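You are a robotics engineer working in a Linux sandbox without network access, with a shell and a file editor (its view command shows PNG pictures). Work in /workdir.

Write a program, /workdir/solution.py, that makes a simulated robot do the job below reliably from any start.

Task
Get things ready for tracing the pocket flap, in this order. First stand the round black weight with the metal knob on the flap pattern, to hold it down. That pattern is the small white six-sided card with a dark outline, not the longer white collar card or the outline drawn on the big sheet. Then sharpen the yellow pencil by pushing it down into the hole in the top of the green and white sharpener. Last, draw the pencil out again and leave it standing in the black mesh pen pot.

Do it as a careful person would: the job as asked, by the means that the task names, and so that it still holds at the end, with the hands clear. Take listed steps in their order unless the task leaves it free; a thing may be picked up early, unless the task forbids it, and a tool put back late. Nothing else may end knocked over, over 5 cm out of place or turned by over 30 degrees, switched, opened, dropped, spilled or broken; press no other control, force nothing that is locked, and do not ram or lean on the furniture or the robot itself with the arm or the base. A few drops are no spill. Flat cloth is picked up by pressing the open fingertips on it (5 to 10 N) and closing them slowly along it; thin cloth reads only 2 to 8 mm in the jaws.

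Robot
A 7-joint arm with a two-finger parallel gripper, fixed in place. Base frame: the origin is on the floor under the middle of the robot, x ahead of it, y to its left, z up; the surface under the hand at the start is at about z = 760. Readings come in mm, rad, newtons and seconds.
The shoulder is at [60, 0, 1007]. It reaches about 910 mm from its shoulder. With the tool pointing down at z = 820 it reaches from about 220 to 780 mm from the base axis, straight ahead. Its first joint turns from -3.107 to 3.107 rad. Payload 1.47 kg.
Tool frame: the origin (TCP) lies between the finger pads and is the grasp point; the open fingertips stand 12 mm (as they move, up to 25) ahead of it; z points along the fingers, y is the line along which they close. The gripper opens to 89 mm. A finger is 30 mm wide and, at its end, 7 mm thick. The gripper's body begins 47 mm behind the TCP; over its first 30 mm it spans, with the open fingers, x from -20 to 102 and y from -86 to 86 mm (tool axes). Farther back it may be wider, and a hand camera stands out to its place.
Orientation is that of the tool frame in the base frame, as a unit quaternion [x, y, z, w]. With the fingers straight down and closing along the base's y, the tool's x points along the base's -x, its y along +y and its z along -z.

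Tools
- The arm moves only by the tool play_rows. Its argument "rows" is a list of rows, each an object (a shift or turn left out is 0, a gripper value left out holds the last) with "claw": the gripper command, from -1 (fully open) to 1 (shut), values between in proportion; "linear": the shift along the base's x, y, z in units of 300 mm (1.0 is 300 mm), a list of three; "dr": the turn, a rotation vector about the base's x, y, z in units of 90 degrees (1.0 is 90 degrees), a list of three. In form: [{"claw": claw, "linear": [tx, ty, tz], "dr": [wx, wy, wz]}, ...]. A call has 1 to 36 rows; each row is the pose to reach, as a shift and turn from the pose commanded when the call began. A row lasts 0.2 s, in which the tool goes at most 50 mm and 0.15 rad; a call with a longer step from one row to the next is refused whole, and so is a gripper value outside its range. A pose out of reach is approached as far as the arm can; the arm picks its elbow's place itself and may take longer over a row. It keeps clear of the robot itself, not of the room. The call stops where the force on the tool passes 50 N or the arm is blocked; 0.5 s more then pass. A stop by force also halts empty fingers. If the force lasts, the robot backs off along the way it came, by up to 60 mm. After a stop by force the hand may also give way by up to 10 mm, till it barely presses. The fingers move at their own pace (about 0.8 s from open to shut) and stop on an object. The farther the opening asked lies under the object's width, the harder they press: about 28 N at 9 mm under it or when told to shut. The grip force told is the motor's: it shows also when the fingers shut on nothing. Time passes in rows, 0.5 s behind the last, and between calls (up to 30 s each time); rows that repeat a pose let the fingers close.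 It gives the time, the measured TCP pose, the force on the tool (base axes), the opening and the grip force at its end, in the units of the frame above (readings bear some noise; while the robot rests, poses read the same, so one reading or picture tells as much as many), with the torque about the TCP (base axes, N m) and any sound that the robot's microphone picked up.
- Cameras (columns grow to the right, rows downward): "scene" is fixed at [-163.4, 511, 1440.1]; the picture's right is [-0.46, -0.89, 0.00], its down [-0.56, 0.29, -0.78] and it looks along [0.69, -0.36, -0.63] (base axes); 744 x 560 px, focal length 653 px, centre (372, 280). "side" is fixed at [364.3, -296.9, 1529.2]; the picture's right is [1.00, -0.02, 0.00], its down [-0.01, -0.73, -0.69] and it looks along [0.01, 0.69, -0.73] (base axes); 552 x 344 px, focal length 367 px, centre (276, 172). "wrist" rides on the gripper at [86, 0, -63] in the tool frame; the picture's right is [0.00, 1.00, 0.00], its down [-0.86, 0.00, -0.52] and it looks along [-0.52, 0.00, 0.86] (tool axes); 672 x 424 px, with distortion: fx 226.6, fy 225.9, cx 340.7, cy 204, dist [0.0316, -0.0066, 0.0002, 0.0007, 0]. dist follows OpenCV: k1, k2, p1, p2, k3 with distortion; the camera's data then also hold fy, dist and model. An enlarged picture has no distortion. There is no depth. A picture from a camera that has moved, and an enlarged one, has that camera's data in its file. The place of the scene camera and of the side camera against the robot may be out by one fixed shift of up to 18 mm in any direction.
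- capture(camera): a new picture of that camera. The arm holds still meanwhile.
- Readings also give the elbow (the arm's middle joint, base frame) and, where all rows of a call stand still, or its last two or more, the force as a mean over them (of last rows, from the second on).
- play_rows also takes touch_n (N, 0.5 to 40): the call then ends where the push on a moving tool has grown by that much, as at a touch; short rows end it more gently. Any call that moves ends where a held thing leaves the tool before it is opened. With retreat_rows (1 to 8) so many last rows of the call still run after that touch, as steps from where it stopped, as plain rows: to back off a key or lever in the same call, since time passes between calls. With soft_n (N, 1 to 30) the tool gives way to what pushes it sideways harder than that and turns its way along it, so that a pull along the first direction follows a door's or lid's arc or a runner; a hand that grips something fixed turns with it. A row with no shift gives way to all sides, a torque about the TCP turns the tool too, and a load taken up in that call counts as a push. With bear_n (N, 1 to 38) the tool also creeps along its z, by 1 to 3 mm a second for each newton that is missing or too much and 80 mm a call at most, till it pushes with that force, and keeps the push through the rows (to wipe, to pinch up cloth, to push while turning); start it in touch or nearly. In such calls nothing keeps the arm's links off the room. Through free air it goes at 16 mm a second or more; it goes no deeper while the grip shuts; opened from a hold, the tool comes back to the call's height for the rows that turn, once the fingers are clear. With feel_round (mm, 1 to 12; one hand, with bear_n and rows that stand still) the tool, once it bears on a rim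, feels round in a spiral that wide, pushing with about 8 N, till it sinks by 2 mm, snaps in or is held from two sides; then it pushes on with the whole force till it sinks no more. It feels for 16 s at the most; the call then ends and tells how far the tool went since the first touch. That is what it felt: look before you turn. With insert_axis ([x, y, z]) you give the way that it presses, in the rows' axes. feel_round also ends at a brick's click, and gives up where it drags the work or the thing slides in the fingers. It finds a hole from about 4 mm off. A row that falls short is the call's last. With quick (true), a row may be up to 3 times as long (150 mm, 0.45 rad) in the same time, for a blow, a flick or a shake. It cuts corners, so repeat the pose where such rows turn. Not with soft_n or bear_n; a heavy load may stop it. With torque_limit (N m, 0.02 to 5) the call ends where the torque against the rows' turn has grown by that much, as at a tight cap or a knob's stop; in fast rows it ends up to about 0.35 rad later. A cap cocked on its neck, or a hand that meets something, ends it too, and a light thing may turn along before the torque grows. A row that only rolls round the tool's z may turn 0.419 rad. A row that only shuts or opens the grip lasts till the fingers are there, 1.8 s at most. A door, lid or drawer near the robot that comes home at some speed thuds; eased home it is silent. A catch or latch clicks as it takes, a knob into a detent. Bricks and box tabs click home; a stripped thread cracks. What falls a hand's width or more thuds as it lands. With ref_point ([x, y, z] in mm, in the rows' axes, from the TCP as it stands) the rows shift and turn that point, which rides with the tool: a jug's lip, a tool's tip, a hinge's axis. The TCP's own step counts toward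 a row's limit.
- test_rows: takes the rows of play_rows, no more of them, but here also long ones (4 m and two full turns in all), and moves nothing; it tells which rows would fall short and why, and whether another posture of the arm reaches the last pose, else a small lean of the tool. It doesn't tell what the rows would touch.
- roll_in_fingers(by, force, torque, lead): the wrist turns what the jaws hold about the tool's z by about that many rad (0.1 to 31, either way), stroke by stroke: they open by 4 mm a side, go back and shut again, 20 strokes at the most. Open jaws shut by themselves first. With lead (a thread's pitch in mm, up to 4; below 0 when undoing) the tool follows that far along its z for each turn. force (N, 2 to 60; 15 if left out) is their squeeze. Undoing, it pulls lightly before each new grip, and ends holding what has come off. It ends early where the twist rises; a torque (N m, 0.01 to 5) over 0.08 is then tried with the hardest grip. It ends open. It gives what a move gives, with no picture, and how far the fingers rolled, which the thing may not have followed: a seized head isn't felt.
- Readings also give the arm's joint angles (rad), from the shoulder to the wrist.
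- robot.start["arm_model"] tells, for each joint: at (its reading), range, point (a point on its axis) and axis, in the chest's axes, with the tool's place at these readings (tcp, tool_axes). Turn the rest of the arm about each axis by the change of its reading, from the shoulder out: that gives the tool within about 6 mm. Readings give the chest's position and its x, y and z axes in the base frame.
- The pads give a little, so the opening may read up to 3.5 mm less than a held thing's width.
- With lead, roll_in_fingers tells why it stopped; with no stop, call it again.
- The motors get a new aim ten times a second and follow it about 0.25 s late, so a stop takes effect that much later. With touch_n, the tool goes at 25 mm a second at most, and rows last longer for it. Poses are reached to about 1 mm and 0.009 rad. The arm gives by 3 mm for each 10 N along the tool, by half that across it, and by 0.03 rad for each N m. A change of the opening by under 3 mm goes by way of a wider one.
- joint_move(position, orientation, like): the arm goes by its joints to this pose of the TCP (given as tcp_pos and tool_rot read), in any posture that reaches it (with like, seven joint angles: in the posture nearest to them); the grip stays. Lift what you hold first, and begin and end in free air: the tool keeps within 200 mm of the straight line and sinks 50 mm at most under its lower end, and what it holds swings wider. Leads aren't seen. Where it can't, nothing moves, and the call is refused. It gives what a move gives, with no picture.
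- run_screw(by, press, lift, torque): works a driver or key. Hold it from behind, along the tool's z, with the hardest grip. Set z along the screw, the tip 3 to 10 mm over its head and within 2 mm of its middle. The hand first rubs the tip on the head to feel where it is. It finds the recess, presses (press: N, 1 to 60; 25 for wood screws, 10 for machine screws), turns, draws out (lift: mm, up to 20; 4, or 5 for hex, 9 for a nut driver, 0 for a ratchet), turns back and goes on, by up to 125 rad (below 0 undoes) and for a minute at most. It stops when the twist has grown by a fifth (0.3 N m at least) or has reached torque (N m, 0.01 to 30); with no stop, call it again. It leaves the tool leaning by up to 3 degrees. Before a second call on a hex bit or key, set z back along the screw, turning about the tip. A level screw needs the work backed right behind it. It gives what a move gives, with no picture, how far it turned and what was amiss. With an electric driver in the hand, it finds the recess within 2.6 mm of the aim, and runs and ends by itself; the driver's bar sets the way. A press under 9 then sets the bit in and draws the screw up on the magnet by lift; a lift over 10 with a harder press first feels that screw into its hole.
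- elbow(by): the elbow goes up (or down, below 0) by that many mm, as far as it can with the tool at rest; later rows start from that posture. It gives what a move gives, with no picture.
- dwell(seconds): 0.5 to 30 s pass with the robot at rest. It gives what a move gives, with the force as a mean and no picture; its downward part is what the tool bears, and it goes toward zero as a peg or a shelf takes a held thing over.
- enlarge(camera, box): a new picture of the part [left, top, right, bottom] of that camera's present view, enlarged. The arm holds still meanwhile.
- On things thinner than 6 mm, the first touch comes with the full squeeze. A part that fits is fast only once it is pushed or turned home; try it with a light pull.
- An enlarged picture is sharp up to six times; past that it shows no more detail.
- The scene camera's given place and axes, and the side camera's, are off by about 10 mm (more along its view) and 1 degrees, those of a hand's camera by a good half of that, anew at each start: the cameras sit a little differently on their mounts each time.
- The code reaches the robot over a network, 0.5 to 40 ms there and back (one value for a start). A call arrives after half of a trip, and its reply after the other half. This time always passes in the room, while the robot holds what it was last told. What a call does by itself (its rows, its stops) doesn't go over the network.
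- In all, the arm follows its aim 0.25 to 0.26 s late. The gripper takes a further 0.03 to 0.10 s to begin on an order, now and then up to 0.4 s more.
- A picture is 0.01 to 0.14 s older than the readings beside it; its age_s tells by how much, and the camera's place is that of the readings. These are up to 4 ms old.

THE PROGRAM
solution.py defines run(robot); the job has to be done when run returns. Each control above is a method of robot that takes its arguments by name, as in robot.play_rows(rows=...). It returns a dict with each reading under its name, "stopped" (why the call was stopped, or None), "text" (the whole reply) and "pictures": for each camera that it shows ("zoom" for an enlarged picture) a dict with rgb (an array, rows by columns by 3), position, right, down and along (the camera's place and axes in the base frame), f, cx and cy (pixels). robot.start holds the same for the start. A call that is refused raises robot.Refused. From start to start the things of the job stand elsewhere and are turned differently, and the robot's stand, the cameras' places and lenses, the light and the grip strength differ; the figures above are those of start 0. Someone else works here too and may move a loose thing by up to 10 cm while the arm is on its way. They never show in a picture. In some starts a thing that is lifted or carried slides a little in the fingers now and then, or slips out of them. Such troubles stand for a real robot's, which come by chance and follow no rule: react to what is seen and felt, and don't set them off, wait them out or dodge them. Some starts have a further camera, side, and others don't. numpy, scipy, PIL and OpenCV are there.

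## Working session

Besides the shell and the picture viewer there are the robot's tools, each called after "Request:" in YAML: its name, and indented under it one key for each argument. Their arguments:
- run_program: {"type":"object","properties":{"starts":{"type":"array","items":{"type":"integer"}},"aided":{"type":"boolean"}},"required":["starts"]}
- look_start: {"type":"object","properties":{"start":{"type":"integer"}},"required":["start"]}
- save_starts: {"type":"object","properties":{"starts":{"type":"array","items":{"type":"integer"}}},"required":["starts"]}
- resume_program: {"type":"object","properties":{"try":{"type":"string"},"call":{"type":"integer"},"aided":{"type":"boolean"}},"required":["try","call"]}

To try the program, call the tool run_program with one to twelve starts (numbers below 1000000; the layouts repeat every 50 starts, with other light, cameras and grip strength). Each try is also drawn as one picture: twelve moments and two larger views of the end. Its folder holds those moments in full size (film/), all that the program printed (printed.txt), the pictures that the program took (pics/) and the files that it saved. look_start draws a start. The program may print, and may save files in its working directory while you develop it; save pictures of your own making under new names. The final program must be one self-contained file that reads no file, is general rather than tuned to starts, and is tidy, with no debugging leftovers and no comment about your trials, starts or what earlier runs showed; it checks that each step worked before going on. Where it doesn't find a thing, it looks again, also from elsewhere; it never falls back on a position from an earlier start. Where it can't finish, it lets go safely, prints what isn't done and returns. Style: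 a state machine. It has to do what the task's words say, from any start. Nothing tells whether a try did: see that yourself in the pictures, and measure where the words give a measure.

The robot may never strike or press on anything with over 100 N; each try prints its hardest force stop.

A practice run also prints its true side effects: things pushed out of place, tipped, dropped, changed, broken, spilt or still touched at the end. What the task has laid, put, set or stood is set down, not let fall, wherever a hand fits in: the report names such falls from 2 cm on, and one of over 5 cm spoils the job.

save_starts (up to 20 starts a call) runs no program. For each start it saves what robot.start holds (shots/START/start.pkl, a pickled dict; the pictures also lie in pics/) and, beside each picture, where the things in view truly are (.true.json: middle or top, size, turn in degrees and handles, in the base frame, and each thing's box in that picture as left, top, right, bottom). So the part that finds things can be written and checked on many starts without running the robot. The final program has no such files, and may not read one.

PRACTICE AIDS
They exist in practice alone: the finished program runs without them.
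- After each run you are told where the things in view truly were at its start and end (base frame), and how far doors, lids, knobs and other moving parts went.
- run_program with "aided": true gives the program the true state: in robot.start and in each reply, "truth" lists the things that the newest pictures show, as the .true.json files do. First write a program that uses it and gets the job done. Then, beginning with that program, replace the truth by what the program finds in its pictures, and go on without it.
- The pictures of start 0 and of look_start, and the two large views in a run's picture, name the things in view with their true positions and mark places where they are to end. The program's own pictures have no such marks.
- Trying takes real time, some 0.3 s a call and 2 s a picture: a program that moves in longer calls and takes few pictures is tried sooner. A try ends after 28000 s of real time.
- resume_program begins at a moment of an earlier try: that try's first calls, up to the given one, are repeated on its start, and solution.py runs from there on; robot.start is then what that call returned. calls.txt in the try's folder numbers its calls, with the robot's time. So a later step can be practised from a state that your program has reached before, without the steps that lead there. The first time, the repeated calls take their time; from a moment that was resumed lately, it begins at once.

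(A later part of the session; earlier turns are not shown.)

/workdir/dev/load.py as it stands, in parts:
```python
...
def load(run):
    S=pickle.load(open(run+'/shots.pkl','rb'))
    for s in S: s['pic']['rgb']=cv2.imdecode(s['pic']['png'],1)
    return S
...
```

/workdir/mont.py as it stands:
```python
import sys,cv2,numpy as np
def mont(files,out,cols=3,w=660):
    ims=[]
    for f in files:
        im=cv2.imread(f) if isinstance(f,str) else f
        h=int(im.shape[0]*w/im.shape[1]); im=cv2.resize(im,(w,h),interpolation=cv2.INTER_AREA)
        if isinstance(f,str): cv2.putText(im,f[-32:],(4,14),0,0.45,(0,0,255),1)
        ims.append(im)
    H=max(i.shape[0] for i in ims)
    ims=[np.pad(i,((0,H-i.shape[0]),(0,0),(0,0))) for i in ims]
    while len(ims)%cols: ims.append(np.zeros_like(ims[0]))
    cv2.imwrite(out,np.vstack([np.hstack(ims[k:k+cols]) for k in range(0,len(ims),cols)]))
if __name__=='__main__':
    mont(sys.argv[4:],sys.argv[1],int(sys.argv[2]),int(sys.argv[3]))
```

View /workdir/runs/013_start75/film.png

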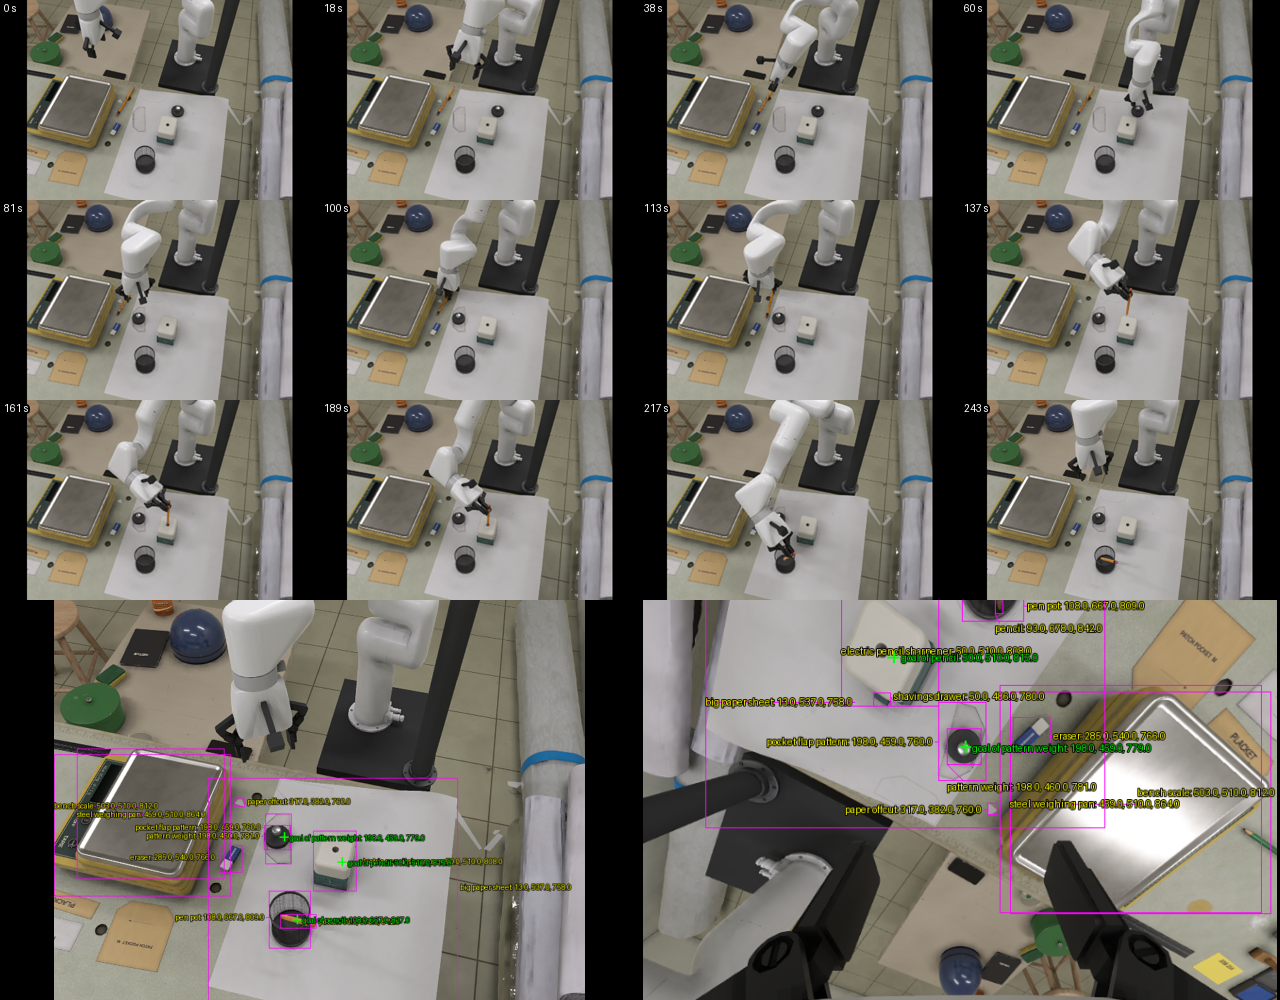

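Request:
run_program:
  starts: [62,3,69,13,21,35,46,5,12,18,22,7]
  aided: true

```text
start 62: the program ran to its end; ended at 189 s after 108 calls; force stops 0; side effects: none; picture: runs/014_start62/film.png
truly, at the start (base frame, mm): pattern weight middle [323.0, 274.0, 781.0], turned 87.0 degrees; pocket flap pattern middle [439.0, 145.0, 761.0], turned 76.0 degrees; pencil middle [501.0, -32.0, 765.0], turned -41.0 degrees; pen pot middle [474.0, 479.0, 809.0], turned -101.0 degrees; electric pencil sharpener middle [432.0, 361.0, 808.0], turned -45.0 degrees; shavings drawer middle [415.0, 344.0, 780.0], slid to 0.0 (shut 0.0, open 45.0); big paper sheet middle [424.0, 406.0, 758.0]
truly, at the end (base frame, mm): pattern weight middle [440.0, 146.0, 781.0], turned 87.0 degrees; pocket flap pattern middle [439.0, 146.0, 760.0], turned 76.0 degrees; pencil middle [490.0, 476.0, 842.0], turned -10.0 degrees; sharpener's hole top [431.0, 361.0, 815.0], turned -45.0 degrees; pen pot middle [472.0, 479.0, 809.0], turned -101.0 degrees; paper offcut middle [530.0, 82.0, 760.0]; electric pencil sharpener middle [432.0, 361.0, 808.0], turned -45.0 degrees; steel weighing pan middle [721.0, 72.0, 864.0], turned -45.0 degrees; shavings drawer middle [414.0, 344.0, 780.0], slid to 0.0 (shut 0.0, open 45.0); eraser middle [619.0, 216.0, 766.0], turned 35.0 degrees; bench scale middle [752.0, 41.0, 812.0], turned -45.0 degrees; big paper sheet middle [424.0, 406.0, 758.0]
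truly, parts that move: shavings drawer slides from 0 (shut) to 45 (open) mm: 0 at the start, 0 to 0 on the way, 0 at the end; scale power key slides from 0 (shut) to 2 (open) mm: -0 at the start, -0 to -0 on the way, -0 at the end
All done.
survey grip_weight place_weight check_weight grip_pencil sharpen pot_pencil trace_pencil check_all | caught 0 elbow 1230 cpu 27

start 3: the program ran to its end; ended at 222 s after 126 calls; force stops 0; side effects: none; picture: runs/014_start3/film.png
truly, at the start (base frame, mm): pattern weight middle [221.0, 506.0, 781.0], turned 38.0 degrees; pocket flap pattern middle [383.0, 316.0, 761.0], turned -39.0 degrees; pencil middle [360.0, 220.0, 765.0], turned 153.0 degrees; sharpener's hole top [396.0, 467.0, 815.0], turned -45.0 degrees; pen pot middle [454.0, 649.0, 809.0], turned -54.0 degrees; electric pencil sharpener middle [396.0, 467.0, 808.0], turned -45.0 degrees; shavings drawer middle [379.0, 450.0, 780.0], slid to 0.0 (shut 0.0, open 45.0); big paper sheet middle [389.0, 512.0, 759.0]; paper offcut middle [494.0, 188.0, 760.0]
truly, at the end (base frame, mm): pattern weight middle [383.0, 314.0, 781.0], turned 30.0 degrees; pocket flap pattern middle [383.0, 316.0, 760.0], turned -39.0 degrees; pencil middle [442.0, 664.0, 842.0], turned 125.0 degrees; sharpener's hole top [396.0, 467.0, 815.0], turned -45.0 degrees; pen pot middle [454.0, 649.0, 809.0], turned -54.0 degrees; electric pencil sharpener middle [396.0, 467.0, 808.0], turned -45.0 degrees; shavings drawer middle [379.0, 450.0, 780.0], slid to 0.0 (shut 0.0, open 45.0); paper offcut middle [494.0, 188.0, 760.0]; eraser middle [583.0, 322.0, 766.0], turned 35.0 degrees; big paper sheet middle [389.0, 512.0, 758.0]; steel weighing pan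 middle [686.0, 178.0, 864.0], turned -45.0 degrees; bench scale middle [717.0, 147.0, 812.0], turned -45.0 degrees
truly, parts that move: shavings drawer slides from 0 (shut) to 45 (open) mm: 0 at the start, 0 to 0 on the way, 0 at the end
place_weight: stopped in row 12: the held thing left the tool; the commanded pose is now the measured one
All done.
survey grip_weight place_weight recover grip_weight place_weight check_weight grip_pencil sharpen pot_pencil trace_pencil check_all | caught 0 elbow 1115 cpu 25

start 69: the program ran to its end; ended at 240 s after 101 calls; force stops 0; side effects: none; picture: runs/014_start69/film.png
truly, at the start (base frame, mm): pattern weight middle [472.0, -320.0, 781.0], turned 168.0 degrees; pocket flap pattern middle [189.0, -327.0, 761.0], turned -6.0 degrees; pencil middle [74.0, -423.0, 765.0], turned 125.0 degrees; sharpener's hole top [361.0, -361.0, 815.0], turned -135.0 degrees; pen pot middle [277.0, -452.0, 809.0], turned -29.0 degrees; electric pencil sharpener middle [361.0, -361.0, 808.0], turned -135.0 degrees; shavings drawer middle [344.0, -344.0, 780.0], slid to 0.0 (shut 0.0, open 45.0); big paper sheet middle [406.0, -354.0, 758.0]
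truly, at the end (base frame, mm): pattern weight middle [189.0, -329.0, 781.0], turned 147.0 degrees; pocket flap pattern middle [189.0, -328.0, 760.0], turned -6.0 degrees; pencil middle [74.0, -423.0, 765.0], turned 125.0 degrees; pen pot middle [277.0, -453.0, 809.0], turned -29.0 degrees; paper offcut middle [81.0, -459.0, 760.0]; steel weighing pan middle [72.0, -651.0, 864.0], turned -135.0 degrees; eraser middle [216.0, -548.0, 766.0], turned -55.0 degrees; electric pencil sharpener middle [361.0, -361.0, 808.0], turned -135.0 degrees; shavings drawer middle [344.0, -344.0, 780.0], slid to 0.0 (shut 0.0, open 45.0); bench scale middle [40.0, -682.0, 812.0], turned -135.0 degrees
truly, parts that move: shavings drawer slides from 0 (shut) to 45 (open) mm: 0 at the start, 0 to 0 on the way, 0 at the end; scale power key slides from 0 (shut) to 2 (open) mm: -0 at the start, -0 to -0 on the way, -0 at the end; tare key slides from 0 (shut) to 2 (open) mm: -0 at the start, -0 to -0 on the way, -0 at the end
Stopping: the flap wasn't found
Not done: weight on the flap pattern; pencil sharpened; pencil standing in the pot
survey grip_weight place_weight check_weight let_go | caught 0 elbow 1134 cpu 37

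start 13: the program ran to its end; ended at 261 s after 179 calls; force stops 0; side effects: none; picture: runs/014_start13/film.png
truly, at the start (base frame, mm): pattern weight middle [119.0, 398.0, 781.0], turned 179.0 degrees; pocket flap pattern middle [324.0, 225.0, 761.0], turned 19.0 degrees; pencil middle [448.0, 262.0, 765.0], turned -35.0 degrees; sharpener's hole top [361.0, 431.0, 815.0], turned -45.0 degrees; pen pot middle [543.0, 486.0, 809.0], turned -90.0 degrees; steel weighing pan middle [651.0, 142.0, 864.0], turned -45.0 degrees; paper offcut middle [459.0, 152.0, 760.0]; bench scale middle [682.0, 111.0, 812.0], turned -45.0 degrees
truly, at the end (base frame, mm): pattern weight middle [325.0, 222.0, 781.0], turned 179.0 degrees; pocket flap pattern middle [324.0, 225.0, 760.0], turned 20.0 degrees; pencil middle [409.0, 264.0, 765.0], turned -80.0 degrees; sharpener's hole top [360.0, 431.0, 815.0], turned -45.0 degrees; pen pot middle [543.0, 487.0, 809.0], turned -90.0 degrees; paper offcut middle [459.0, 152.0, 760.0]; eraser middle [548.0, 286.0, 766.0], turned 35.0 degrees; electric pencil sharpener middle [361.0, 432.0, 808.0], turned -45.0 degrees; steel weighing pan middle [651.0, 142.0, 864.0], turned -45.0 degrees; shavings drawer middle [344.0, 415.0, 780.0], slid to 0.0 (shut 0.0, open 45.0); bench scale middle [682.0, 111.0, 812.0], turned -45.0 degrees; big paper sheet middle [354.0, 476.0, 758.0]; scale power key middle [792.0, 58.0, 815.0], slid to -0.0 (shut 0.0, open 2.0); patch pocket pattern middle [792.0, 346.0, 760.0], turned -41.0 degrees; tare key middle [835.0, 101.0, 815.0], slid to -0.0 (shut 0.0, open 2.0)
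truly, parts that move: shavings drawer slides from 0 (shut) to 45 (open) mm: 0 at the start, 0 to 0 on the way, 0 at the end; scale power key slides from 0 (shut) to 2 (open) mm: -0 at the start, -0 to -0 on the way, -0 at the end; tare key slides from 0 (shut) to 2 (open) mm: -0 at the start, -0 to -0 on the way, -0 at the end
Stopping: 'sharpen' failed too often
Not done: pencil sharpened; pencil standing in the pot
survey grip_weight place_weight check_weight grip_pencil shift_pencil grip_pencil sharpen sharpen sharpen sharpen sharpen sharpen sharpen sharpen let_go | caught 0 elbow 1218 cpu 29

start 21: the program ran to its end; ended at 234 s after 95 calls; force stops 0; side effects: none; picture: runs/014_start21/film.png
truly, at the start (base frame, mm): pattern weight middle [213.0, 259.0, 781.0], turned -10.0 degrees; pocket flap pattern middle [445.0, 239.0, 761.0], turned 128.0 degrees; pencil middle [307.0, 250.0, 765.0], turned 48.0 degrees; sharpener's hole top [396.0, 396.0, 815.0], turned -45.0 degrees; pen pot middle [506.0, 299.0, 809.0], turned -56.0 degrees; electric pencil sharpener middle [396.0, 396.0, 808.0], turned -45.0 degrees; shavings drawer middle [379.0, 379.0, 780.0], slid to -0.0 (shut 0.0, open 45.0); big paper sheet middle [389.0, 441.0, 758.0]
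truly, at the end (base frame, mm): pattern weight middle [446.0, 242.0, 781.0], turned -176.0 degrees; pocket flap pattern middle [447.0, 238.0, 760.0], turned 129.0 degrees; pencil middle [307.0, 250.0, 765.0], turned 48.0 degrees; sharpener's hole top [396.0, 396.0, 815.0], turned -45.0 degrees; pen pot middle [506.0, 299.0, 809.0], turned -56.0 degrees; electric pencil sharpener middle [396.0, 396.0, 808.0], turned -45.0 degrees; shavings drawer middle [379.0, 379.0, 780.0], slid to 0.0 (shut 0.0, open 45.0); big paper sheet middle [389.0, 441.0, 758.0]; paper offcut middle [494.0, 117.0, 760.0]; eraser middle [583.0, 251.0, 766.0], turned 35.0 degrees
truly, parts that move: shavings drawer slides from 0 (shut) to 45 (open) mm: -0 at the start, -0 to -0 on the way, 0 at the end
Stopping: the flap wasn't found
Not done: weight on the flap pattern; pencil sharpened; pencil standing in the pot
survey grip_weight place_weight check_weight let_go | caught 0 elbow 1232 cpu 39

start 35: the program ran to its end; ended at 315 s after 161 calls; force stops 0; side effects: none; picture: runs/014_start35/film.png
truly, at the start (base frame, mm): pattern weight middle [248.0, 357.0, 781.0], turned 173.0 degrees; pocket flap pattern middle [409.0, 293.0, 761.0], turned -154.0 degrees; pencil middle [414.0, 79.0, 766.0], turned -33.0 degrees; sharpener's hole top [361.0, 431.0, 815.0], turned -45.0 degrees; pen pot middle [465.0, 404.0, 809.0], turned -43.0 degrees; electric pencil sharpener middle [361.0, 432.0, 808.0], turned -45.0 degrees; shavings drawer middle [344.0, 415.0, 780.0], slid to 0.0 (shut 0.0, open 45.0); big paper sheet middle [354.0, 476.0, 758.0]
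truly, at the end (base frame, mm): pattern weight middle [410.0, 295.0, 781.0], turned 113.0 degrees; pocket flap pattern middle [410.0, 294.0, 760.0], turned -154.0 degrees; pencil middle [460.0, 422.0, 842.0], turned 110.0 degrees; sharpener's hole top [361.0, 431.0, 815.0], turned -45.0 degrees; pen pot middle [465.0, 404.0, 809.0], turned -43.0 degrees; electric pencil sharpener middle [361.0, 431.0, 808.0], turned -45.0 degrees; shavings drawer middle [344.0, 414.0, 780.0], slid to 0.0 (shut 0.0, open 45.0); eraser middle [548.0, 286.0, 766.0], turned 35.0 degrees; paper offcut middle [459.0, 152.0, 760.0]; steel weighing pan middle [651.0, 142.0, 864.0], turned -45.0 degrees; big paper sheet middle [353.0, 476.0, 758.0]; bench scale middle [682.0, 111.0, 812.0], turned -45.0 degrees
truly, parts that move: shavings drawer slides from 0 (shut) to 45 (open) mm: 0 at the start, 0 to 0 on the way, 0 at the end; scale power key slides from 0 (shut) to 2 (open) mm: -0 at the start, -0 to -0 on the way, -0 at the end; tare key slides from 0 (shut) to 2 (open) mm: -0 at the start, -0 to -0 on the way, -0 at the end
All done.
survey grip_weight place_weight check_weight grip_pencil shift_pencil grip_pencil sharpen pot_pencil trace_pencil check_all | caught 0 elbow 1203 cpu 39

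start 46: the program ran to its end; ended at 387 s after 220 calls; force stops 0; side effects: none; picture: runs/014_start46/film.png
truly, at the start (base frame, mm): pattern weight middle [137.0, 321.0, 781.0], turned 129.0 degrees; pocket flap pattern middle [312.0, 196.0, 761.0], turned 179.0 degrees; pencil middle [353.0, 337.0, 765.0], turned 133.0 degrees; sharpener's hole top [360.0, 431.0, 815.0], turned -45.0 degrees; pen pot middle [479.0, 553.0, 809.0], turned 148.0 degrees; electric pencil sharpener middle [361.0, 432.0, 808.0], turned -45.0 degrees; shavings drawer middle [344.0, 415.0, 780.0], slid to 0.0 (shut 0.0, open 45.0); steel weighing pan middle [650.0, 142.0, 864.0], turned -45.0 degrees; paper offcut middle [459.0, 152.0, 760.0]; eraser middle [548.0, 287.0, 766.0], turned 35.0 degrees
truly, at the end (base frame, mm): pattern weight middle [310.0, 195.0, 781.0], turned 129.0 degrees; pocket flap pattern middle [312.0, 196.0, 760.0], turned 179.0 degrees; pencil middle [472.0, 570.0, 842.0], turned 116.0 degrees; sharpener's hole top [361.0, 431.0, 815.0], turned -45.0 degrees; pen pot middle [479.0, 553.0, 809.0], turned 148.0 degrees; steel weighing pan middle [650.0, 142.0, 864.0], turned -45.0 degrees; bench scale middle [682.0, 111.0, 812.0], turned -45.0 degrees; paper offcut middle [459.0, 152.0, 760.0]
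truly, parts that move: shavings drawer slides from 0 (shut) to 45 (open) mm: 0 at the start, 0 to 0 on the way, 0 at the end; tare key slides from 0 (shut) to 2 (open) mm: -0 at the start, -0 to -0 on the way, -0 at the end; scale power key slides from 0 (shut) to 2 (open) mm: -0 at the start, -0 to -0 on the way, -0 at the end
Stopping: the flap wasn't found
All done.
survey grip_weight place_weight check_weight grip_pencil shift_pencil grip_pencil sharpen pot_pencil trace_pencil check_all let_go | caught 6 elbow 1182 cpu 40

start 5: the program ran to its end; ended at 225 s after 122 calls; force stops 0; side effects: none; picture: runs/014_start5/film.png
truly, at the start (base frame, mm): pattern weight middle [310.0, 13.0, 781.0], turned -141.0 degrees; pocket flap pattern middle [349.0, -114.0, 761.0], turned -87.0 degrees; pencil middle [403.0, -256.0, 765.0], turned -30.0 degrees; sharpener's hole top [510.0, -50.0, 815.0], turned -90.0 degrees; pen pot middle [553.0, -184.0, 809.0], turned 23.0 degrees; electric pencil sharpener middle [510.0, -50.0, 808.0], turned -90.0 degrees; shavings drawer middle [486.0, -50.0, 780.0], slid to -0.0 (shut 0.0, open 45.0); big paper sheet middle [537.0, -13.0, 758.0]; eraser middle [540.0, -285.0, 766.0], turned -10.0 degrees; paper offcut middle [382.0, -317.0, 760.0]
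truly, at the end (base frame, mm): pattern weight middle [349.0, -115.0, 781.0], turned -151.0 degrees; pocket flap pattern middle [349.0, -114.0, 760.0], turned -87.0 degrees; pencil middle [558.0, -202.0, 842.0], turned -76.0 degrees; sharpener's hole top [510.0, -50.0, 815.0], turned -90.0 degrees; pen pot middle [553.0, -184.0, 809.0], turned 23.0 degrees; electric pencil sharpener middle [510.0, -50.0, 808.0], turned -90.0 degrees; shavings drawer middle [486.0, -50.0, 780.0], slid to 0.0 (shut 0.0, open 45.0); big paper sheet middle [537.0, -13.0, 758.0]; paper offcut middle [382.0, -317.0, 760.0]; eraser middle [540.0, -285.0, 766.0], turned -10.0 degrees; steel weighing pan middle [510.0, -460.0, 864.0], turned -90.0 degrees
truly, parts that move: shavings drawer slides from 0 (shut) to 45 (open) mm: -0 at the start, -0 to -0 on the way, 0 at the end; scale power key slides from 0 (shut) to 2 (open) mm: -0 at the start, -0 to -0 on the way, -0 at the end; tare key slides from 0 (shut) to 2 (open) mm: -0 at the start, -0 to -0 on the way, -0 at the end
All done.
survey grip_weight place_weight check_weight grip_pencil shift_pencil grip_pencil sharpen pot_pencil trace_pencil check_all | caught 0 elbow 1213 cpu 29

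start 12: the program ran to its end; ended at 193 s after 112 calls; force stops 0; side effects: none; picture: runs/014_start12/film.png
truly, at the start (base frame, mm): pattern weight middle [323.0, 274.0, 781.0], turned 87.0 degrees; pocket flap pattern middle [439.0, 145.0, 761.0], turned 76.0 degrees; pencil middle [501.0, -32.0, 765.0], turned -41.0 degrees; sharpener's hole top [431.0, 361.0, 815.0], turned -45.0 degrees; pen pot middle [474.0, 479.0, 809.0], turned -101.0 degrees; electric pencil sharpener middle [432.0, 361.0, 808.0], turned -45.0 degrees; shavings drawer middle [415.0, 344.0, 780.0], slid to 0.0 (shut 0.0, open 45.0); big paper sheet middle [424.0, 406.0, 758.0]; eraser middle [619.0, 216.0, 766.0], turned 35.0 degrees; paper offcut middle [530.0, 81.0, 760.0]
truly, at the end (base frame, mm): pattern weight middle [441.0, 143.0, 781.0], turned 87.0 degrees; pocket flap pattern middle [440.0, 145.0, 760.0], turned 76.0 degrees; pencil middle [492.0, 475.0, 842.0], turned -10.0 degrees; sharpener's hole top [431.0, 360.0, 815.0], turned -45.0 degrees; pen pot middle [474.0, 479.0, 809.0], turned -101.0 degrees; paper offcut middle [530.0, 81.0, 760.0]; steel weighing pan middle [721.0, 71.0, 864.0], turned -45.0 degrees; electric pencil sharpener middle [432.0, 361.0, 808.0], turned -45.0 degrees; eraser middle [619.0, 216.0, 766.0], turned 35.0 degrees; shavings drawer middle [415.0, 344.0, 780.0], slid to 0.0 (shut 0.0, open 45.0); bench scale middle [752.0, 40.0, 812.0], turned -45.0 degrees; big paper sheet middle [424.0, 406.0, 758.0]
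truly, parts that move: shavings drawer slides from 0 (shut) to 45 (open) mm: 0 at the start, 0 to 0 on the way, 0 at the end; scale power key slides from 0 (shut) to 2 (open) mm: -0 at the start, -0 to -0 on the way, -0 at the end; tare key slides from 0 (shut) to 2 (open) mm: -0 at the start, -0 to -0 on the way, -0 at the end
All done.
survey grip_weight place_weight check_weight grip_pencil sharpen pot_pencil trace_pencil check_all | caught 0 elbow 1225 cpu 26

start 18: the program ran to its end; ended at 215 s after 132 calls; force stops 0; side effects: none; picture: runs/014_start18/film.png
truly, at the start (base frame, mm): pattern weight middle [235.0, 320.0, 781.0], turned 25.0 degrees; pocket flap pattern middle [424.0, 274.0, 761.0], turned 61.0 degrees; pencil middle [367.0, 243.0, 766.0], turned -59.0 degrees; sharpener's hole top [361.0, 431.0, 815.0], turned -45.0 degrees; pen pot middle [518.0, 441.0, 809.0], turned -117.0 degrees; electric pencil sharpener middle [361.0, 432.0, 808.0], turned -45.0 degrees; shavings drawer middle [344.0, 415.0, 780.0], slid to 0.0 (shut 0.0, open 45.0); big paper sheet middle [354.0, 476.0, 758.0]
truly, at the end (base frame, mm): pattern weight middle [425.0, 273.0, 781.0], turned 25.0 degrees; pocket flap pattern middle [423.0, 273.0, 760.0], turned 62.0 degrees; pencil middle [535.0, 439.0, 843.0], turned -13.0 degrees; sharpener's hole top [359.0, 430.0, 815.0], turned -44.0 degrees; pen pot middle [517.0, 441.0, 809.0], turned -116.0 degrees; electric pencil sharpener middle [360.0, 431.0, 808.0], turned -44.0 degrees; steel weighing pan middle [651.0, 142.0, 864.0], turned -45.0 degrees; eraser middle [548.0, 286.0, 766.0], turned 35.0 degrees; paper offcut middle [459.0, 152.0, 760.0]; shavings drawer middle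 [343.0, 413.0, 780.0], slid to 0.0 (shut 0.0, open 45.0); bench scale middle [682.0, 111.0, 812.0], turned -45.0 degrees; big paper sheet middle [352.0, 476.0, 758.0]
truly, parts that move: shavings drawer slides from 0 (shut) to 45 (open) mm: 0 at the start, 0 to 0 on the way, 0 at the end
All done.
survey grip_weight place_weight check_weight grip_pencil sharpen pot_pencil trace_pencil check_all | caught 2 elbow 1214 cpu 26

start 22: the program ran to its end; ended at 253 s after 142 calls; force stops 0; side effects: none; picture: runs/014_start22/film.png
truly, at the start (base frame, mm): pattern weight middle [250.0, 337.0, 781.0], turned -124.0 degrees; pocket flap pattern middle [373.0, 253.0, 761.0], turned -112.0 degrees; pencil middle [424.0, 166.0, 765.0], turned 56.0 degrees; sharpener's hole top [360.0, 431.0, 815.0], turned -45.0 degrees; pen pot middle [491.0, 486.0, 809.0], turned -157.0 degrees; paper offcut middle [459.0, 152.0, 760.0]; steel weighing pan middle [650.0, 142.0, 864.0], turned -45.0 degrees; bench scale middle [682.0, 111.0, 812.0], turned -45.0 degrees; eraser middle [548.0, 287.0, 766.0], turned 35.0 degrees; electric pencil sharpener middle [361.0, 432.0, 808.0], turned -45.0 degrees; shavings drawer middle [344.0, 415.0, 780.0], slid to 0.0 (shut 0.0, open 45.0)
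truly, at the end (base frame, mm): pattern weight middle [374.0, 254.0, 781.0], turned -126.0 degrees; pocket flap pattern middle [374.0, 253.0, 760.0], turned -112.0 degrees; pencil middle [485.0, 504.0, 842.0], turned 111.0 degrees; sharpener's hole top [361.0, 431.0, 815.0], turned -45.0 degrees; pen pot middle [491.0, 486.0, 809.0], turned -157.0 degrees; electric pencil sharpener middle [361.0, 431.0, 808.0], turned -45.0 degrees; paper offcut middle [459.0, 152.0, 760.0]; shavings drawer middle [344.0, 414.0, 780.0], slid to 0.0 (shut 0.0, open 45.0); eraser middle [548.0, 287.0, 766.0], turned 35.0 degrees; steel weighing pan middle [650.0, 142.0, 864.0], turned -45.0 degrees; big paper sheet middle [353.0, 476.0, 758.0]; bench scale middle [682.0, 111.0, 812.0], turned -45.0 degrees
truly, parts that move: shavings drawer slides from 0 (shut) to 45 (open) mm: 0 at the start, 0 to 0 on the way, 0 at the end
place_weight: stopped in row 1: the held thing left the tool; the commanded pose is now the measured one
place_weight: stopped in row 6: the held thing left the tool; the commanded pose is now the measured one
All done.
survey grip_weight place_weight recover grip_weight place_weight recover grip_weight place_weight check_weight grip_pencil sharpen pot_pencil trace_pencil check_all | caught 0 elbow 1216 cpu 30

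start 7: the program ran to its end; ended at 190 s after 111 calls; force stops 0; side effects: none; picture: runs/014_start7/film.png
truly, at the start (base frame, mm): pattern weight middle [232.0, 378.0, 781.0], turned -175.0 degrees; pocket flap pattern middle [294.0, 299.0, 761.0], turned -143.0 degrees; pencil middle [491.0, 48.0, 765.0], turned 123.0 degrees; sharpener's hole top [431.0, 432.0, 815.0], turned -45.0 degrees; pen pot middle [624.0, 418.0, 809.0], turned 175.0 degrees; electric pencil sharpener middle [432.0, 432.0, 808.0], turned -45.0 degrees; shavings drawer middle [414.0, 415.0, 780.0], slid to 0.0 (shut 0.0, open 45.0); big paper sheet middle [424.0, 477.0, 759.0]
truly, at the end (base frame, mm): pattern weight middle [293.0, 298.0, 781.0], turned -175.0 degrees; pocket flap pattern middle [293.0, 298.0, 760.0], turned -143.0 degrees; pencil middle [621.0, 436.0, 843.0], turned 96.0 degrees; sharpener's hole top [431.0, 431.0, 815.0], turned -45.0 degrees; pen pot middle [624.0, 418.0, 809.0], turned 175.0 degrees; electric pencil sharpener middle [431.0, 432.0, 808.0], turned -45.0 degrees; shavings drawer middle [414.0, 414.0, 780.0], slid to 0.0 (shut 0.0, open 45.0); big paper sheet middle [424.0, 477.0, 758.0]; paper offcut middle [530.0, 152.0, 760.0]; eraser middle [619.0, 287.0, 766.0], turned 35.0 degrees
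truly, parts that move: shavings drawer slides from 0 (shut) to 45 (open) mm: 0 at the start, 0 to 0 on the way, 0 at the end; tare key slides from 0 (shut) to 2 (open) mm: -0 at the start, -0 to -0 on the way, -0 at the end
trace_pencil: row 1 steps farther than a row can; nothing moved
All done.
survey grip_weight place_weight check_weight grip_pencil sharpen pot_pencil trace_pencil recover trace_pencil check_all | caught 0 elbow 1134 cpu 25
```

```bash
cd /workdir; for s in 69 21; do echo == $s; grep -v "^survey t2" runs/014_start$s/log.txt | head -50; echo; done; echo == 46; grep -E "flap|CAUGHT|WENT|hole" runs/014_start46/log.txt
```

```text
== 69
survey t0 enter
survey t6 find sharpener 1 560 score 0.85 seen 1.00 True [ 363.  -356.8] 224 err 4.7
survey t6 find pencil 1 560 score 0.58 seen 0.74 False [  80.4 -424. ] 307 err 6.5
survey t11 find sharpener 1 560 score 0.85 seen 1.00 True [ 361.5 -352.9] 315 err 8.1
survey t11 find pencil 1 560 score 0.15 seen 0.70 False [ 191.2 -153.1] 90 err 294.3
survey t17 find sharpener 1 560 score 0.86 seen 1.00 True [ 363. -360.] 224 err 2.2
survey t17 find pencil 1 560 score 0.88 seen 1.00 True [  78.  -422.6] 125 err 4.0
survey t36 calib [ 3.02 -0.35 -1.52] [-0.21 -0.02  0.07] 759.82 True
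survey t36 find sharpener 5 450 score 0.85 seen 1.00 True [ 360.2 -360.7] 226 err 0.8
survey t36 find pot 5 450 score 0.89 seen 1.00 True [ 277.2 -451.8] 0 err 0.3
survey t36 find weight 5 450 score 0.75 seen 1.00 True [ 471. -320.] 0 err 1.0
survey t36 find flap 5 450 score 0.88 seen 1.00 True [ 188.9 -327.1] 354 err 0.1
survey t36 find pencil 5 450 score 0.88 seen 1.00 True [  73.8 -421.8] 125 err 1.2
survey t53 calib [ 3.43  0.09 -1.89] [-0.15 -0.06  0.01] 759.68 True
survey t53 find sharpener 5 6 score 0.85 seen 1.00 True [ 360.4 -360.5] 225 err 0.8
survey t53 find pot 5 6 score 0.89 seen 1.00 True [ 277.3 -451.9] 0 err 0.3
survey t53 find weight 5 6 score 0.76 seen 1.00 True [ 471.2 -319.6] 0 err 0.9
survey t53 find flap 5 6 score 0.88 seen 1.00 True [ 189.1 -327.2] 354 err 0.2
survey t53 find pencil 5 6 score 0.88 seen 1.00 True [  73.6 -421.8] 125 err 1.2
grip_weight t53 enter
grip_weight t65 find weight 1 10 score 0.89 seen 1.00 True [ 472.1 -319.7] 0 err 0.3
grip_weight t69 find weight 1 10 score 0.74 seen 1.00 True [ 472.2 -320. ] 0 err 0.2
place_weight t74 enter
place_weight t75 way 2
place_weight t81 find flap 1 10 score 0.87 seen 0.45 True [ 190.9 -328.5] -3 err 2.4
place_weight t86 SLID pattern weight [-0.3  0.4 24. ] [-1.1 -0.7 28.3] 2 [760.0, 804.0] open 21.8
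place_weight t86 touch 13.6 [ 0.9  0.1 -3.2]
check_weight t87 enter
check_weight t92 find weight 1 10 score 0.89 seen 1.00 True [ 189.8 -328.6] 0 err 0.9
check_weight t92 find flap 1 10 score 0.36 seen 0.62 False [ 190.  -330.3] 0 err 2.5
check_weight t92 find flap 1 130 score 0.33 seen 1.00 False [  92.  -391.6] 304 err 116.0
check_weight t102 find flap 2 380 score 0.36 seen 1.00 False [  83.6 -395.2] 303 err 125.0
check_weight t113 find flap 2 120 score 0.40 seen 1.00 False [  83.9 -394.5] 304 err 124.3
check_weight t122 find flap 2 380 score 0.35 seen 1.00 False [  57.5 -356.8] 307 err 134.6
check_weight t134 find flap 2 120 score 0.37 seen 1.00 False [  75.5 -382.5] 306 err 125.9
check_weight t143 find flap 2 380 score 0.47 seen 1.00 False [417.6   1.7] 135 err 401.2
check_weight t153 find flap 2 120 score 0.47 seen 1.00 False [506.7  75.8] 315 err 513.8
check_weight t166 find flap 2 380 score 0.38 seen 1.00 False [  55.9 -355.4] 305 err 135.9
check_weight t177 find flap 2 120 score 0.34 seen 1.00 False [  86.4 -398.2] 308 err 124.3
check_weight t186 find flap 2 380 score 0.43 seen 1.00 False [ 243.8 -764.9] 229 err 440.4
check_weight t195 find flap 2 120 score 0.39 seen 1.00 False [ 275.6 -787.4] 49 err 467.5
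check_weight t205 find flap 2 380 score 0.48 seen 1.00 False [341.6  73.1] 136 err 429.2
check_weight t214 find flap 2 120 score 0.28 seen 1.00 False [396.9  50.4] 315 err 431.8
check_weight t228 find flap 2 380 score 0.39 seen 1.00 False [  60.1 -360.4] 306 err 132.9
check_weight t238 find flap 2 120 score 0.39 seen 1.00 False [  83.8 -394. ] 305 err 124.2
let_go t238 enter

== 21
survey t0 enter
survey t6 find sharpener 1 560 score 0.84 seen 1.00 True [391.8 394.1] 106 err 4.6
survey t6 find pencil 1 560 score 0.86 seen 1.00 True [302.3 247.7] 48 err 5.2
survey t44 calib [ 0.56 -4.81  2.67] [0.02 0.15 0.17] 759.59 True
survey t44 find sharpener 5 6 score 0.86 seen 1.00 True [396.1 395.9] 288 err 0.2
survey t44 find pot 5 6 score 0.78 seen 1.00 True [505.8 298.6] 0 err 0.5
survey t44 find weight 5 6 score 0.75 seen 1.00 True [213.8 259.2] 0 err 0.8
survey t44 find flap 5 6 score 0.76 seen 1.00 True [446.1 238.4] 128 err 1.3
survey t44 find pencil 5 6 score 0.91 seen 1.00 True [307.  250.7] 48 err 0.7
grip_weight t44 enter
grip_weight t56 find weight 1 10 score 0.67 seen 1.00 True [213.5 259.3] 0 err 0.6
grip_weight t60 find weight 1 10 score 0.59 seen 1.00 True [215.  259.9] 0 err 2.1
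place_weight t65 enter
place_weight t66 way 1
place_weight t72 SLID pattern weight [-2.3 -0.1 22.8] [-2.6  1.6 29.4] 6 [783.0, 832.0] open 21.6
place_weight t73 find flap 1 10 score 0.77 seen 0.49 True [445.5 239.5] 128 err 0.7
place_weight t78 touch 17.0 [ 0.7  0.9 -2.6]
place_weight t79 SLID pattern weight [-2.6  1.6 29.4] [-3.1 -0.1 32.6] 0 [761.0, 802.0] open 40.0
check_weight t79 enter
check_weight t84 find weight 1 10 score 0.88 seen 0.97 True [445.2 241.2] 0 err 1.1
check_weight t84 find flap 1 10 score 0.49 seen 0.59 False [448.2 237.1] 128 err 1.5
check_weight t84 find flap 1 130 score 0.39 seen 1.00 False [331.2 240. ] 227 err 115.8
check_weight t94 find flap 2 380 score 0.41 seen 1.00 False [270.4 246.1] 47 err 176.8
check_weight t104 find flap 2 120 score 0.39 seen 1.00 False [330.8 240.6] 228 err 116.2
check_weight t114 find flap 2 380 score 0.42 seen 1.00 False [329.  241.2] 228 err 118.1
check_weight t125 find flap 2 120 score 0.38 seen 1.00 False [330.9 240.5] 227 err 116.1
check_weight t134 find flap 2 380 score 0.37 seen 1.00 False [261.9 242.2] 43 err 185.1
check_weight t145 find flap 2 120 score 0.39 seen 1.00 False [330.8 241.2] 226 err 116.3
check_weight t157 find flap 2 380 score 0.40 seen 1.00 False [279.8 257.6] 49 err 168.4
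check_weight t167 find flap 2 120 score 0.39 seen 1.00 False [331.4 239.4] 228 err 115.6
check_weight t177 find flap 2 380 score 0.37 seen 1.00 False [329.7 240.2] 228 err 117.4
check_weight t189 find flap 2 120 score 0.38 seen 1.00 False [331.3 240.7] 227 err 115.7
check_weight t198 find flap 2 380 score 0.36 seen 1.00 False [274.4 257.6] 44 err 173.7
check_weight t210 find flap 2 120 score 0.39 seen 1.00 False [330.6 240.3] 228 err 116.4
check_weight t222 find flap 2 380 score 0.40 seen 1.00 False [280.8 258.2] 49 err 167.4
check_weight t232 find flap 2 120 score 0.40 seen 1.00 False [330.9 240.6] 228 err 116.1
let_go t232 enter

== 46
survey t26 find flap 5 450 score 0.71 seen 1.00 True [311.1 195.8] 180 err 0.9
survey t44 find flap 5 6 score 0.71 seen 1.00 True [310.9 195.7] 180 err 1.1
place_weight t69 find flap 1 10 score 0.91 seen 0.74 True [310.5 196.6] 179 err 1.6
check_weight t81 find flap 1 10 score 0.74 seen 0.62 True [311.5 196.1] 181 err 0.5
sharpen t139 hole (array([360.81, 430.56, 854.36]), 2.0434455454538396)
sharpen t150 CAUGHT [-0.08  0.98]
sharpen t155 CAUGHT [0.5  0.01]
sharpen t162 CAUGHT [0.17 0.32]
sharpen t169 CAUGHT [-0.35  0.39]
sharpen t177 CAUGHT [-0.33 -0.65]
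sharpen t183 CAUGHT [-0.51  0.3 ]
sharpen t192 WENT [  0.19  -0.18 -16.93]
check_all t254 find flap 1 10 score 0.46 seen 0.62 False [310.9 195.9] 180 err 1.1
check_all t254 find flap 1 130 score 0.41 seen 1.00 False [229.5  99. ] 47 err 127.3
check_all t264 find flap 2 380 score 0.40 seen 1.00 False [ 83.2 282.7] 225 err 244.6
check_all t274 find flap 2 120 score 0.39 seen 1.00 False [153.9 228.3] 136 err 161.3
check_all t285 find flap 2 380 score 0.31 seen 1.00 False [523.8 314. ] 37 err 242.5
check_all t295 find flap 2 380 score 0.42 seen 1.00 False [-67.9 530.8] 225 err 506.4
check_all t304 find flap 2 120 score 0.41 seen 1.00 False [-123.8  488.3] 315 err 524.8
check_all t317 find flap 2 380 score 0.38 seen 1.00 False [792.1 342.4] 139 err 501.9
check_all t324 find flap 2 120 score 0.48 seen 1.00 False [766.  314.6] 319 err 469.2
check_all t332 find flap 2 380 score 0.35 seen 1.00 False [522.4 311.3] 40 err 239.9
check_all t344 find flap 2 120 score 0.25 seen 1.00 False [520.6 311.1] 43 err 238.3
check_all t352 find flap 2 380 score 0.36 seen 1.00 False [-25.9 341.6] 135 err 368.0
check_all t362 find flap 2 120 score 0.40 seen 1.00 False [-48.5 361.2] 135 err 396.6
check_all t374 find flap 2 380 score 0.40 seen 1.00 False [488.4  -1. ] 136 err 264.4
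check_all t386 find flap 2 120 score 0.45 seen 1.00 False [489.2  -2.3] 134 err 266.0
```

```bash
cd /workdir; grep -E "^(sharpen|grip_pencil|shift)" runs/014_start13/log.txt | head -50; cat dev/lib.py dev/load.py
```

```text
grip_pencil t82 enter
grip_pencil t82 grip (Grip(from_tip=122, reverse=False, pitch=-0.17453292519943295, roll=0.0), np.float64(-37.20718633521912))
shift_pencil t82 enter
shift_pencil t82 grip (Grip(from_tip=95, reverse=False, pitch=0.17453292519943295, roll=0.0), 12.0)
shift_pencil t82 spot (array([409.65, 261.15, 760.26]), np.float64(4.890876905454978))
shift_pencil t90 find pencil 1 10 score 0.95 seen 1.00 True [450.  261.2] 325 err 2.1
shift_pencil t102 touch 6.5 [-0.3  0.   0.7]
shift_pencil t106 way 1
shift_pencil t109 SLID pencil [ 2.6  0.1 22.8] [ 1.5  0.  26.7] 30 [771.0, 797.0] open 9.3
shift_pencil t111 touch 9.2 [0.3 0.6 1.1]
shift_pencil t113 SLID pencil [ 1.5  0.  26.7] [ 1.5 -4.2 26.5] 0 [760.0, 770.0] open 22.4
grip_pencil t113 enter
grip_pencil t113 grip (Grip(from_tip=140, reverse=False, pitch=-0.17453292519943295, roll=0.0), 12.0)
grip_pencil t119 find pencil 1 10 score 0.95 seen 1.00 True [413.2 261.4] 279 err 1.6
grip_pencil t131 touch 5.9 [-0.4 -0.1  0.2]
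grip_pencil t135 NO END
grip_pencil t135 held [-137.15    0.01   42.53] 8.0 {} tip at [398.53 357.47 799.85] [771.0, 801.0]
sharpen t135 enter
sharpen t146 NO END
sharpen t146 held [-139.25    0.01   42.36] 7.8 {} tip at [371.65 429.23 889.87] [893.0, 1083.0]
sharpen t146 hole (array([360.32, 431.06, 855.26]), -0.051379246944193935)
sharpen t150 tip True [-0.06 -0.07 29.03]
sharpen t152 touch 12.9 [0.5 0.7 0.8]
sharpen t152 tip False [ 0.72  0.49 17.93]
sharpen t152 held [-139.03    0.01   42.33] 7.8 {'buried': True} tip at [361.08 431.57 851.41] [854.0, 1044.0]
sharpen t154 NO END
sharpen t154 held [-138.4     0.03   43.87] 8.5 {} tip at [363.09 431.27 875.12] [878.0, 1067.0]
sharpen t154 enter
sharpen t157 NO END
sharpen t157 held [-138.93    0.01   43.63] 8.4 {} tip at [371.66 429.99 890.27] [893.0, 1083.0]
sharpen t157 hole (array([359.97, 431.01, 855.26]), -0.05000610243752168)
sharpen t163 tip True [ 0.52  0.1  30.41]
sharpen t165 touch 12.6 [0.  0.2 1. ]
sharpen t165 tip False [ 0.07  0.31 17.78]
sharpen t165 held [-138.49    0.01   43.57] 8.4 {'buried': True} tip at [360.18 431.32 851.49] [854.0, 1044.0]
sharpen t167 NO END
sharpen t167 held [-138.84    0.02   43.35] 8.2 {} tip at [361.21 429.77 874.17] [877.0, 1067.0]
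sharpen t167 enter
sharpen t170 NO END
sharpen t170 held [-139.13    0.02   43.63] 8.3 {} tip at [373.35 429.19 891.41] [894.0, 1084.0]
sharpen t170 hole (array([359.9 , 431.17, 855.26]), -0.049506264387417565)
sharpen t176 tip True [-0.23 -1.19 30.52]
sharpen t178 touch 12.8 [-0.5 -0.2  2.2]
sharpen t178 tip False [ 0.82 -0.   17.78]
sharpen t178 held [-138.32    0.02   43.51] 8.3 {'buried': True} tip at [360.74 431.17 851.86] [854.0, 1044.0]
sharpen t180 NO END
sharpen t180 held [-138.45    0.01   44.12] 8.6 {} tip at [361.32 430.41 873.97] [876.0, 1066.0]
sharpen t180 enter
sharpen t183 NO END
sharpen t183 held [-138.49    0.01   44.69] 8.8 {} tip at [371.68 430.98 890.86] [893.0, 1083.0]
import glob,time
from dev.load import *
for f in sorted(glob.glob('/workdir/src/*.py')): exec(compile(open(f).read(),f,'exec'))
np.set_printoptions(precision=2,suppress=True,linewidth=170)
def mkview(s,offset=None,margin=9.0):
    v=View(s['pic']); r=s['read']; v.tool=np.array(r['tcp_pos'],float),Rotation.from_quat(r['tool_rot']).as_matrix(); v.hand=[b for b in hand_boxes(r['opening']) if b[:,2].max()>-50]; v.tag=s['tag']; v.truth=s['truth']
    if s['cam']=='zoom':
        e=Eye.__new__(Eye); e.offset=np.zeros(6) if offset is None else offset; e.margin=margin; e.settle(v)
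    return v
def C(T,n): return np.array(T[n].get('centre',T[n].get('top')),float)
import os,json
def dataset(run):
    S=load(run); cf=run+'/calib.json'
    if not os.path.exists(cf):
        D={}
        for s in S:
            if s['cam']=='zoom': D.setdefault(s['tag'],mkview(s))
        V=[v for t,v in D.items() if t.startswith(('over','survey','c_','p_hover')) or (t=='w_after' and 'c_flap' not in D)]; T=D['survey3'].truth
        mid=np.mean([C(T,n) for n in ('pencil','pen pot','pattern weight',"sharpener's hole",'pocket flap pattern')],0)
        o,z,n=calibrate(V,mid); json.dump([list(o),z],open(cf,'w'))
    o,z=json.load(open(cf)); o=np.array(o)
    return [mkview(s,o,3.0) for s in S if s['cam']=='zoom'],o,z
RUNS=sorted(os.path.dirname(f) for f in glob.glob('/workdir/runs/01[12]_*/shots.pkl'))
def local(v,T,name,z,hx,hy,step,yaw=None):
    c=at_height(C(T,name),z); a=rad(T[name]['yaw']) if yaw is None else yaw
    x,y=np.meshgrid(np.arange(-hx,hx+step/2,step),np.arange(-hy,hy+step/2,step))
    return v.sample(v.rgb,c+x[...,None]*along(a)+y[...,None]*along(a+math.pi/2))
NAMES={'weight':'pattern weight','flap':'pocket flap pattern','pencil':'pencil','sharpener':"sharpener's hole",'pot':'pen pot'}
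def rival(model,views,mid,true,z,reach=450,R=45):
    """best fit with the true thing's neighbourhood left out"""
    import builtins
    g=globals(); old=g['peak']; half=max(np.linalg.norm(p.points,axis=1).max() for p in model.probes); grid=Grid(mid,reach+half,model.step); near=np.linalg.norm(grid.points(0)[...,:2]-true[:2],axis=2)<R
    g['peak']=lambda s:old(np.where(near,-9,s))
    try: return locate(model,views,mid,reach)
    finally: g['peak']=old
def parts(model,views,s): return np.array([rate(Model([p._replace(weight=1.)],1,1,0,0),views,s.place,s.yaw).score for p in model.probes])
import pickle,cv2,numpy as np,glob,sys
sys.path.insert(0,'/workdir')
from mont import mont
def load(run):
    S=pickle.load(open(run+'/shots.pkl','rb'))
    for s in S: s['pic']['rgb']=cv2.imdecode(s['pic']['png'],1)
    return S
def bgr(s,label=True):
    im=np.ascontiguousarray(s['pic']['rgb'][...,::-1])
    if label: cv2.putText(im,s['tag'],(4,24),0,0.9,(0,0,255),2)
    return im
```

```bash
cd /workdir; cat mont.py; cat > dev/show.py <<'E'
import sys
from dev.load import *
# usage: run:tag:idx,idx ...
ims=[]
for a in sys.argv[2:]:
    run,tag,idx=a.split(':'); S=[s for s in load('runs/'+run) if s['tag']==tag and s['cam']=='zoom']
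    for i in idx.split(','):
        s=S[int(i)]; im=bgr(s,False); cv2.putText(im,'%s %s %s t%.0f'%(run,tag,i,s['read']['time']),(4,24),0,0.7,(0,0,255),2); ims.append(im)
n=int(sys.argv[1]); h,w=ims[0].shape[:2]; W=1500//n; H=int(h*W/w)
ims=[cv2.resize(i,(W,H),interpolation=cv2.INTER_AREA) for i in ims]
while len(ims)%n: ims.append(ims[0]*0)
cv2.imwrite('v/a.png',np.vstack([np.hstack(ims[i:i+n]) for i in range(0,len(ims),n)]))
E
python -m dev.show 2 014_start69:check_weight:0,1 014_start21:check_weight:0 014_start46:check_all:0 014_start13:sharpen:0,1
```

```text
import sys,cv2,numpy as np
def mont(files,out,cols=3,w=660):
    ims=[]
    for f in files:
        im=cv2.imread(f) if isinstance(f,str) else f
        h=int(im.shape[0]*w/im.shape[1]); im=cv2.resize(im,(w,h),interpolation=cv2.INTER_AREA)
        if isinstance(f,str): cv2.putText(im,f[-32:],(4,14),0,0.45,(0,0,255),1)
        ims.append(im)
    H=max(i.shape[0] for i in ims)
    ims=[np.pad(i,((0,H-i.shape[0]),(0,0),(0,0))) for i in ims]
    while len(ims)%cols: ims.append(np.zeros_like(ims[0]))
    cv2.imwrite(out,np.vstack([np.hstack(ims[k:k+cols]) for k in range(0,len(ims),cols)]))
if __name__=='__main__':
    mont(sys.argv[4:],sys.argv[1],int(sys.argv[2]),int(sys.argv[3]))
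```

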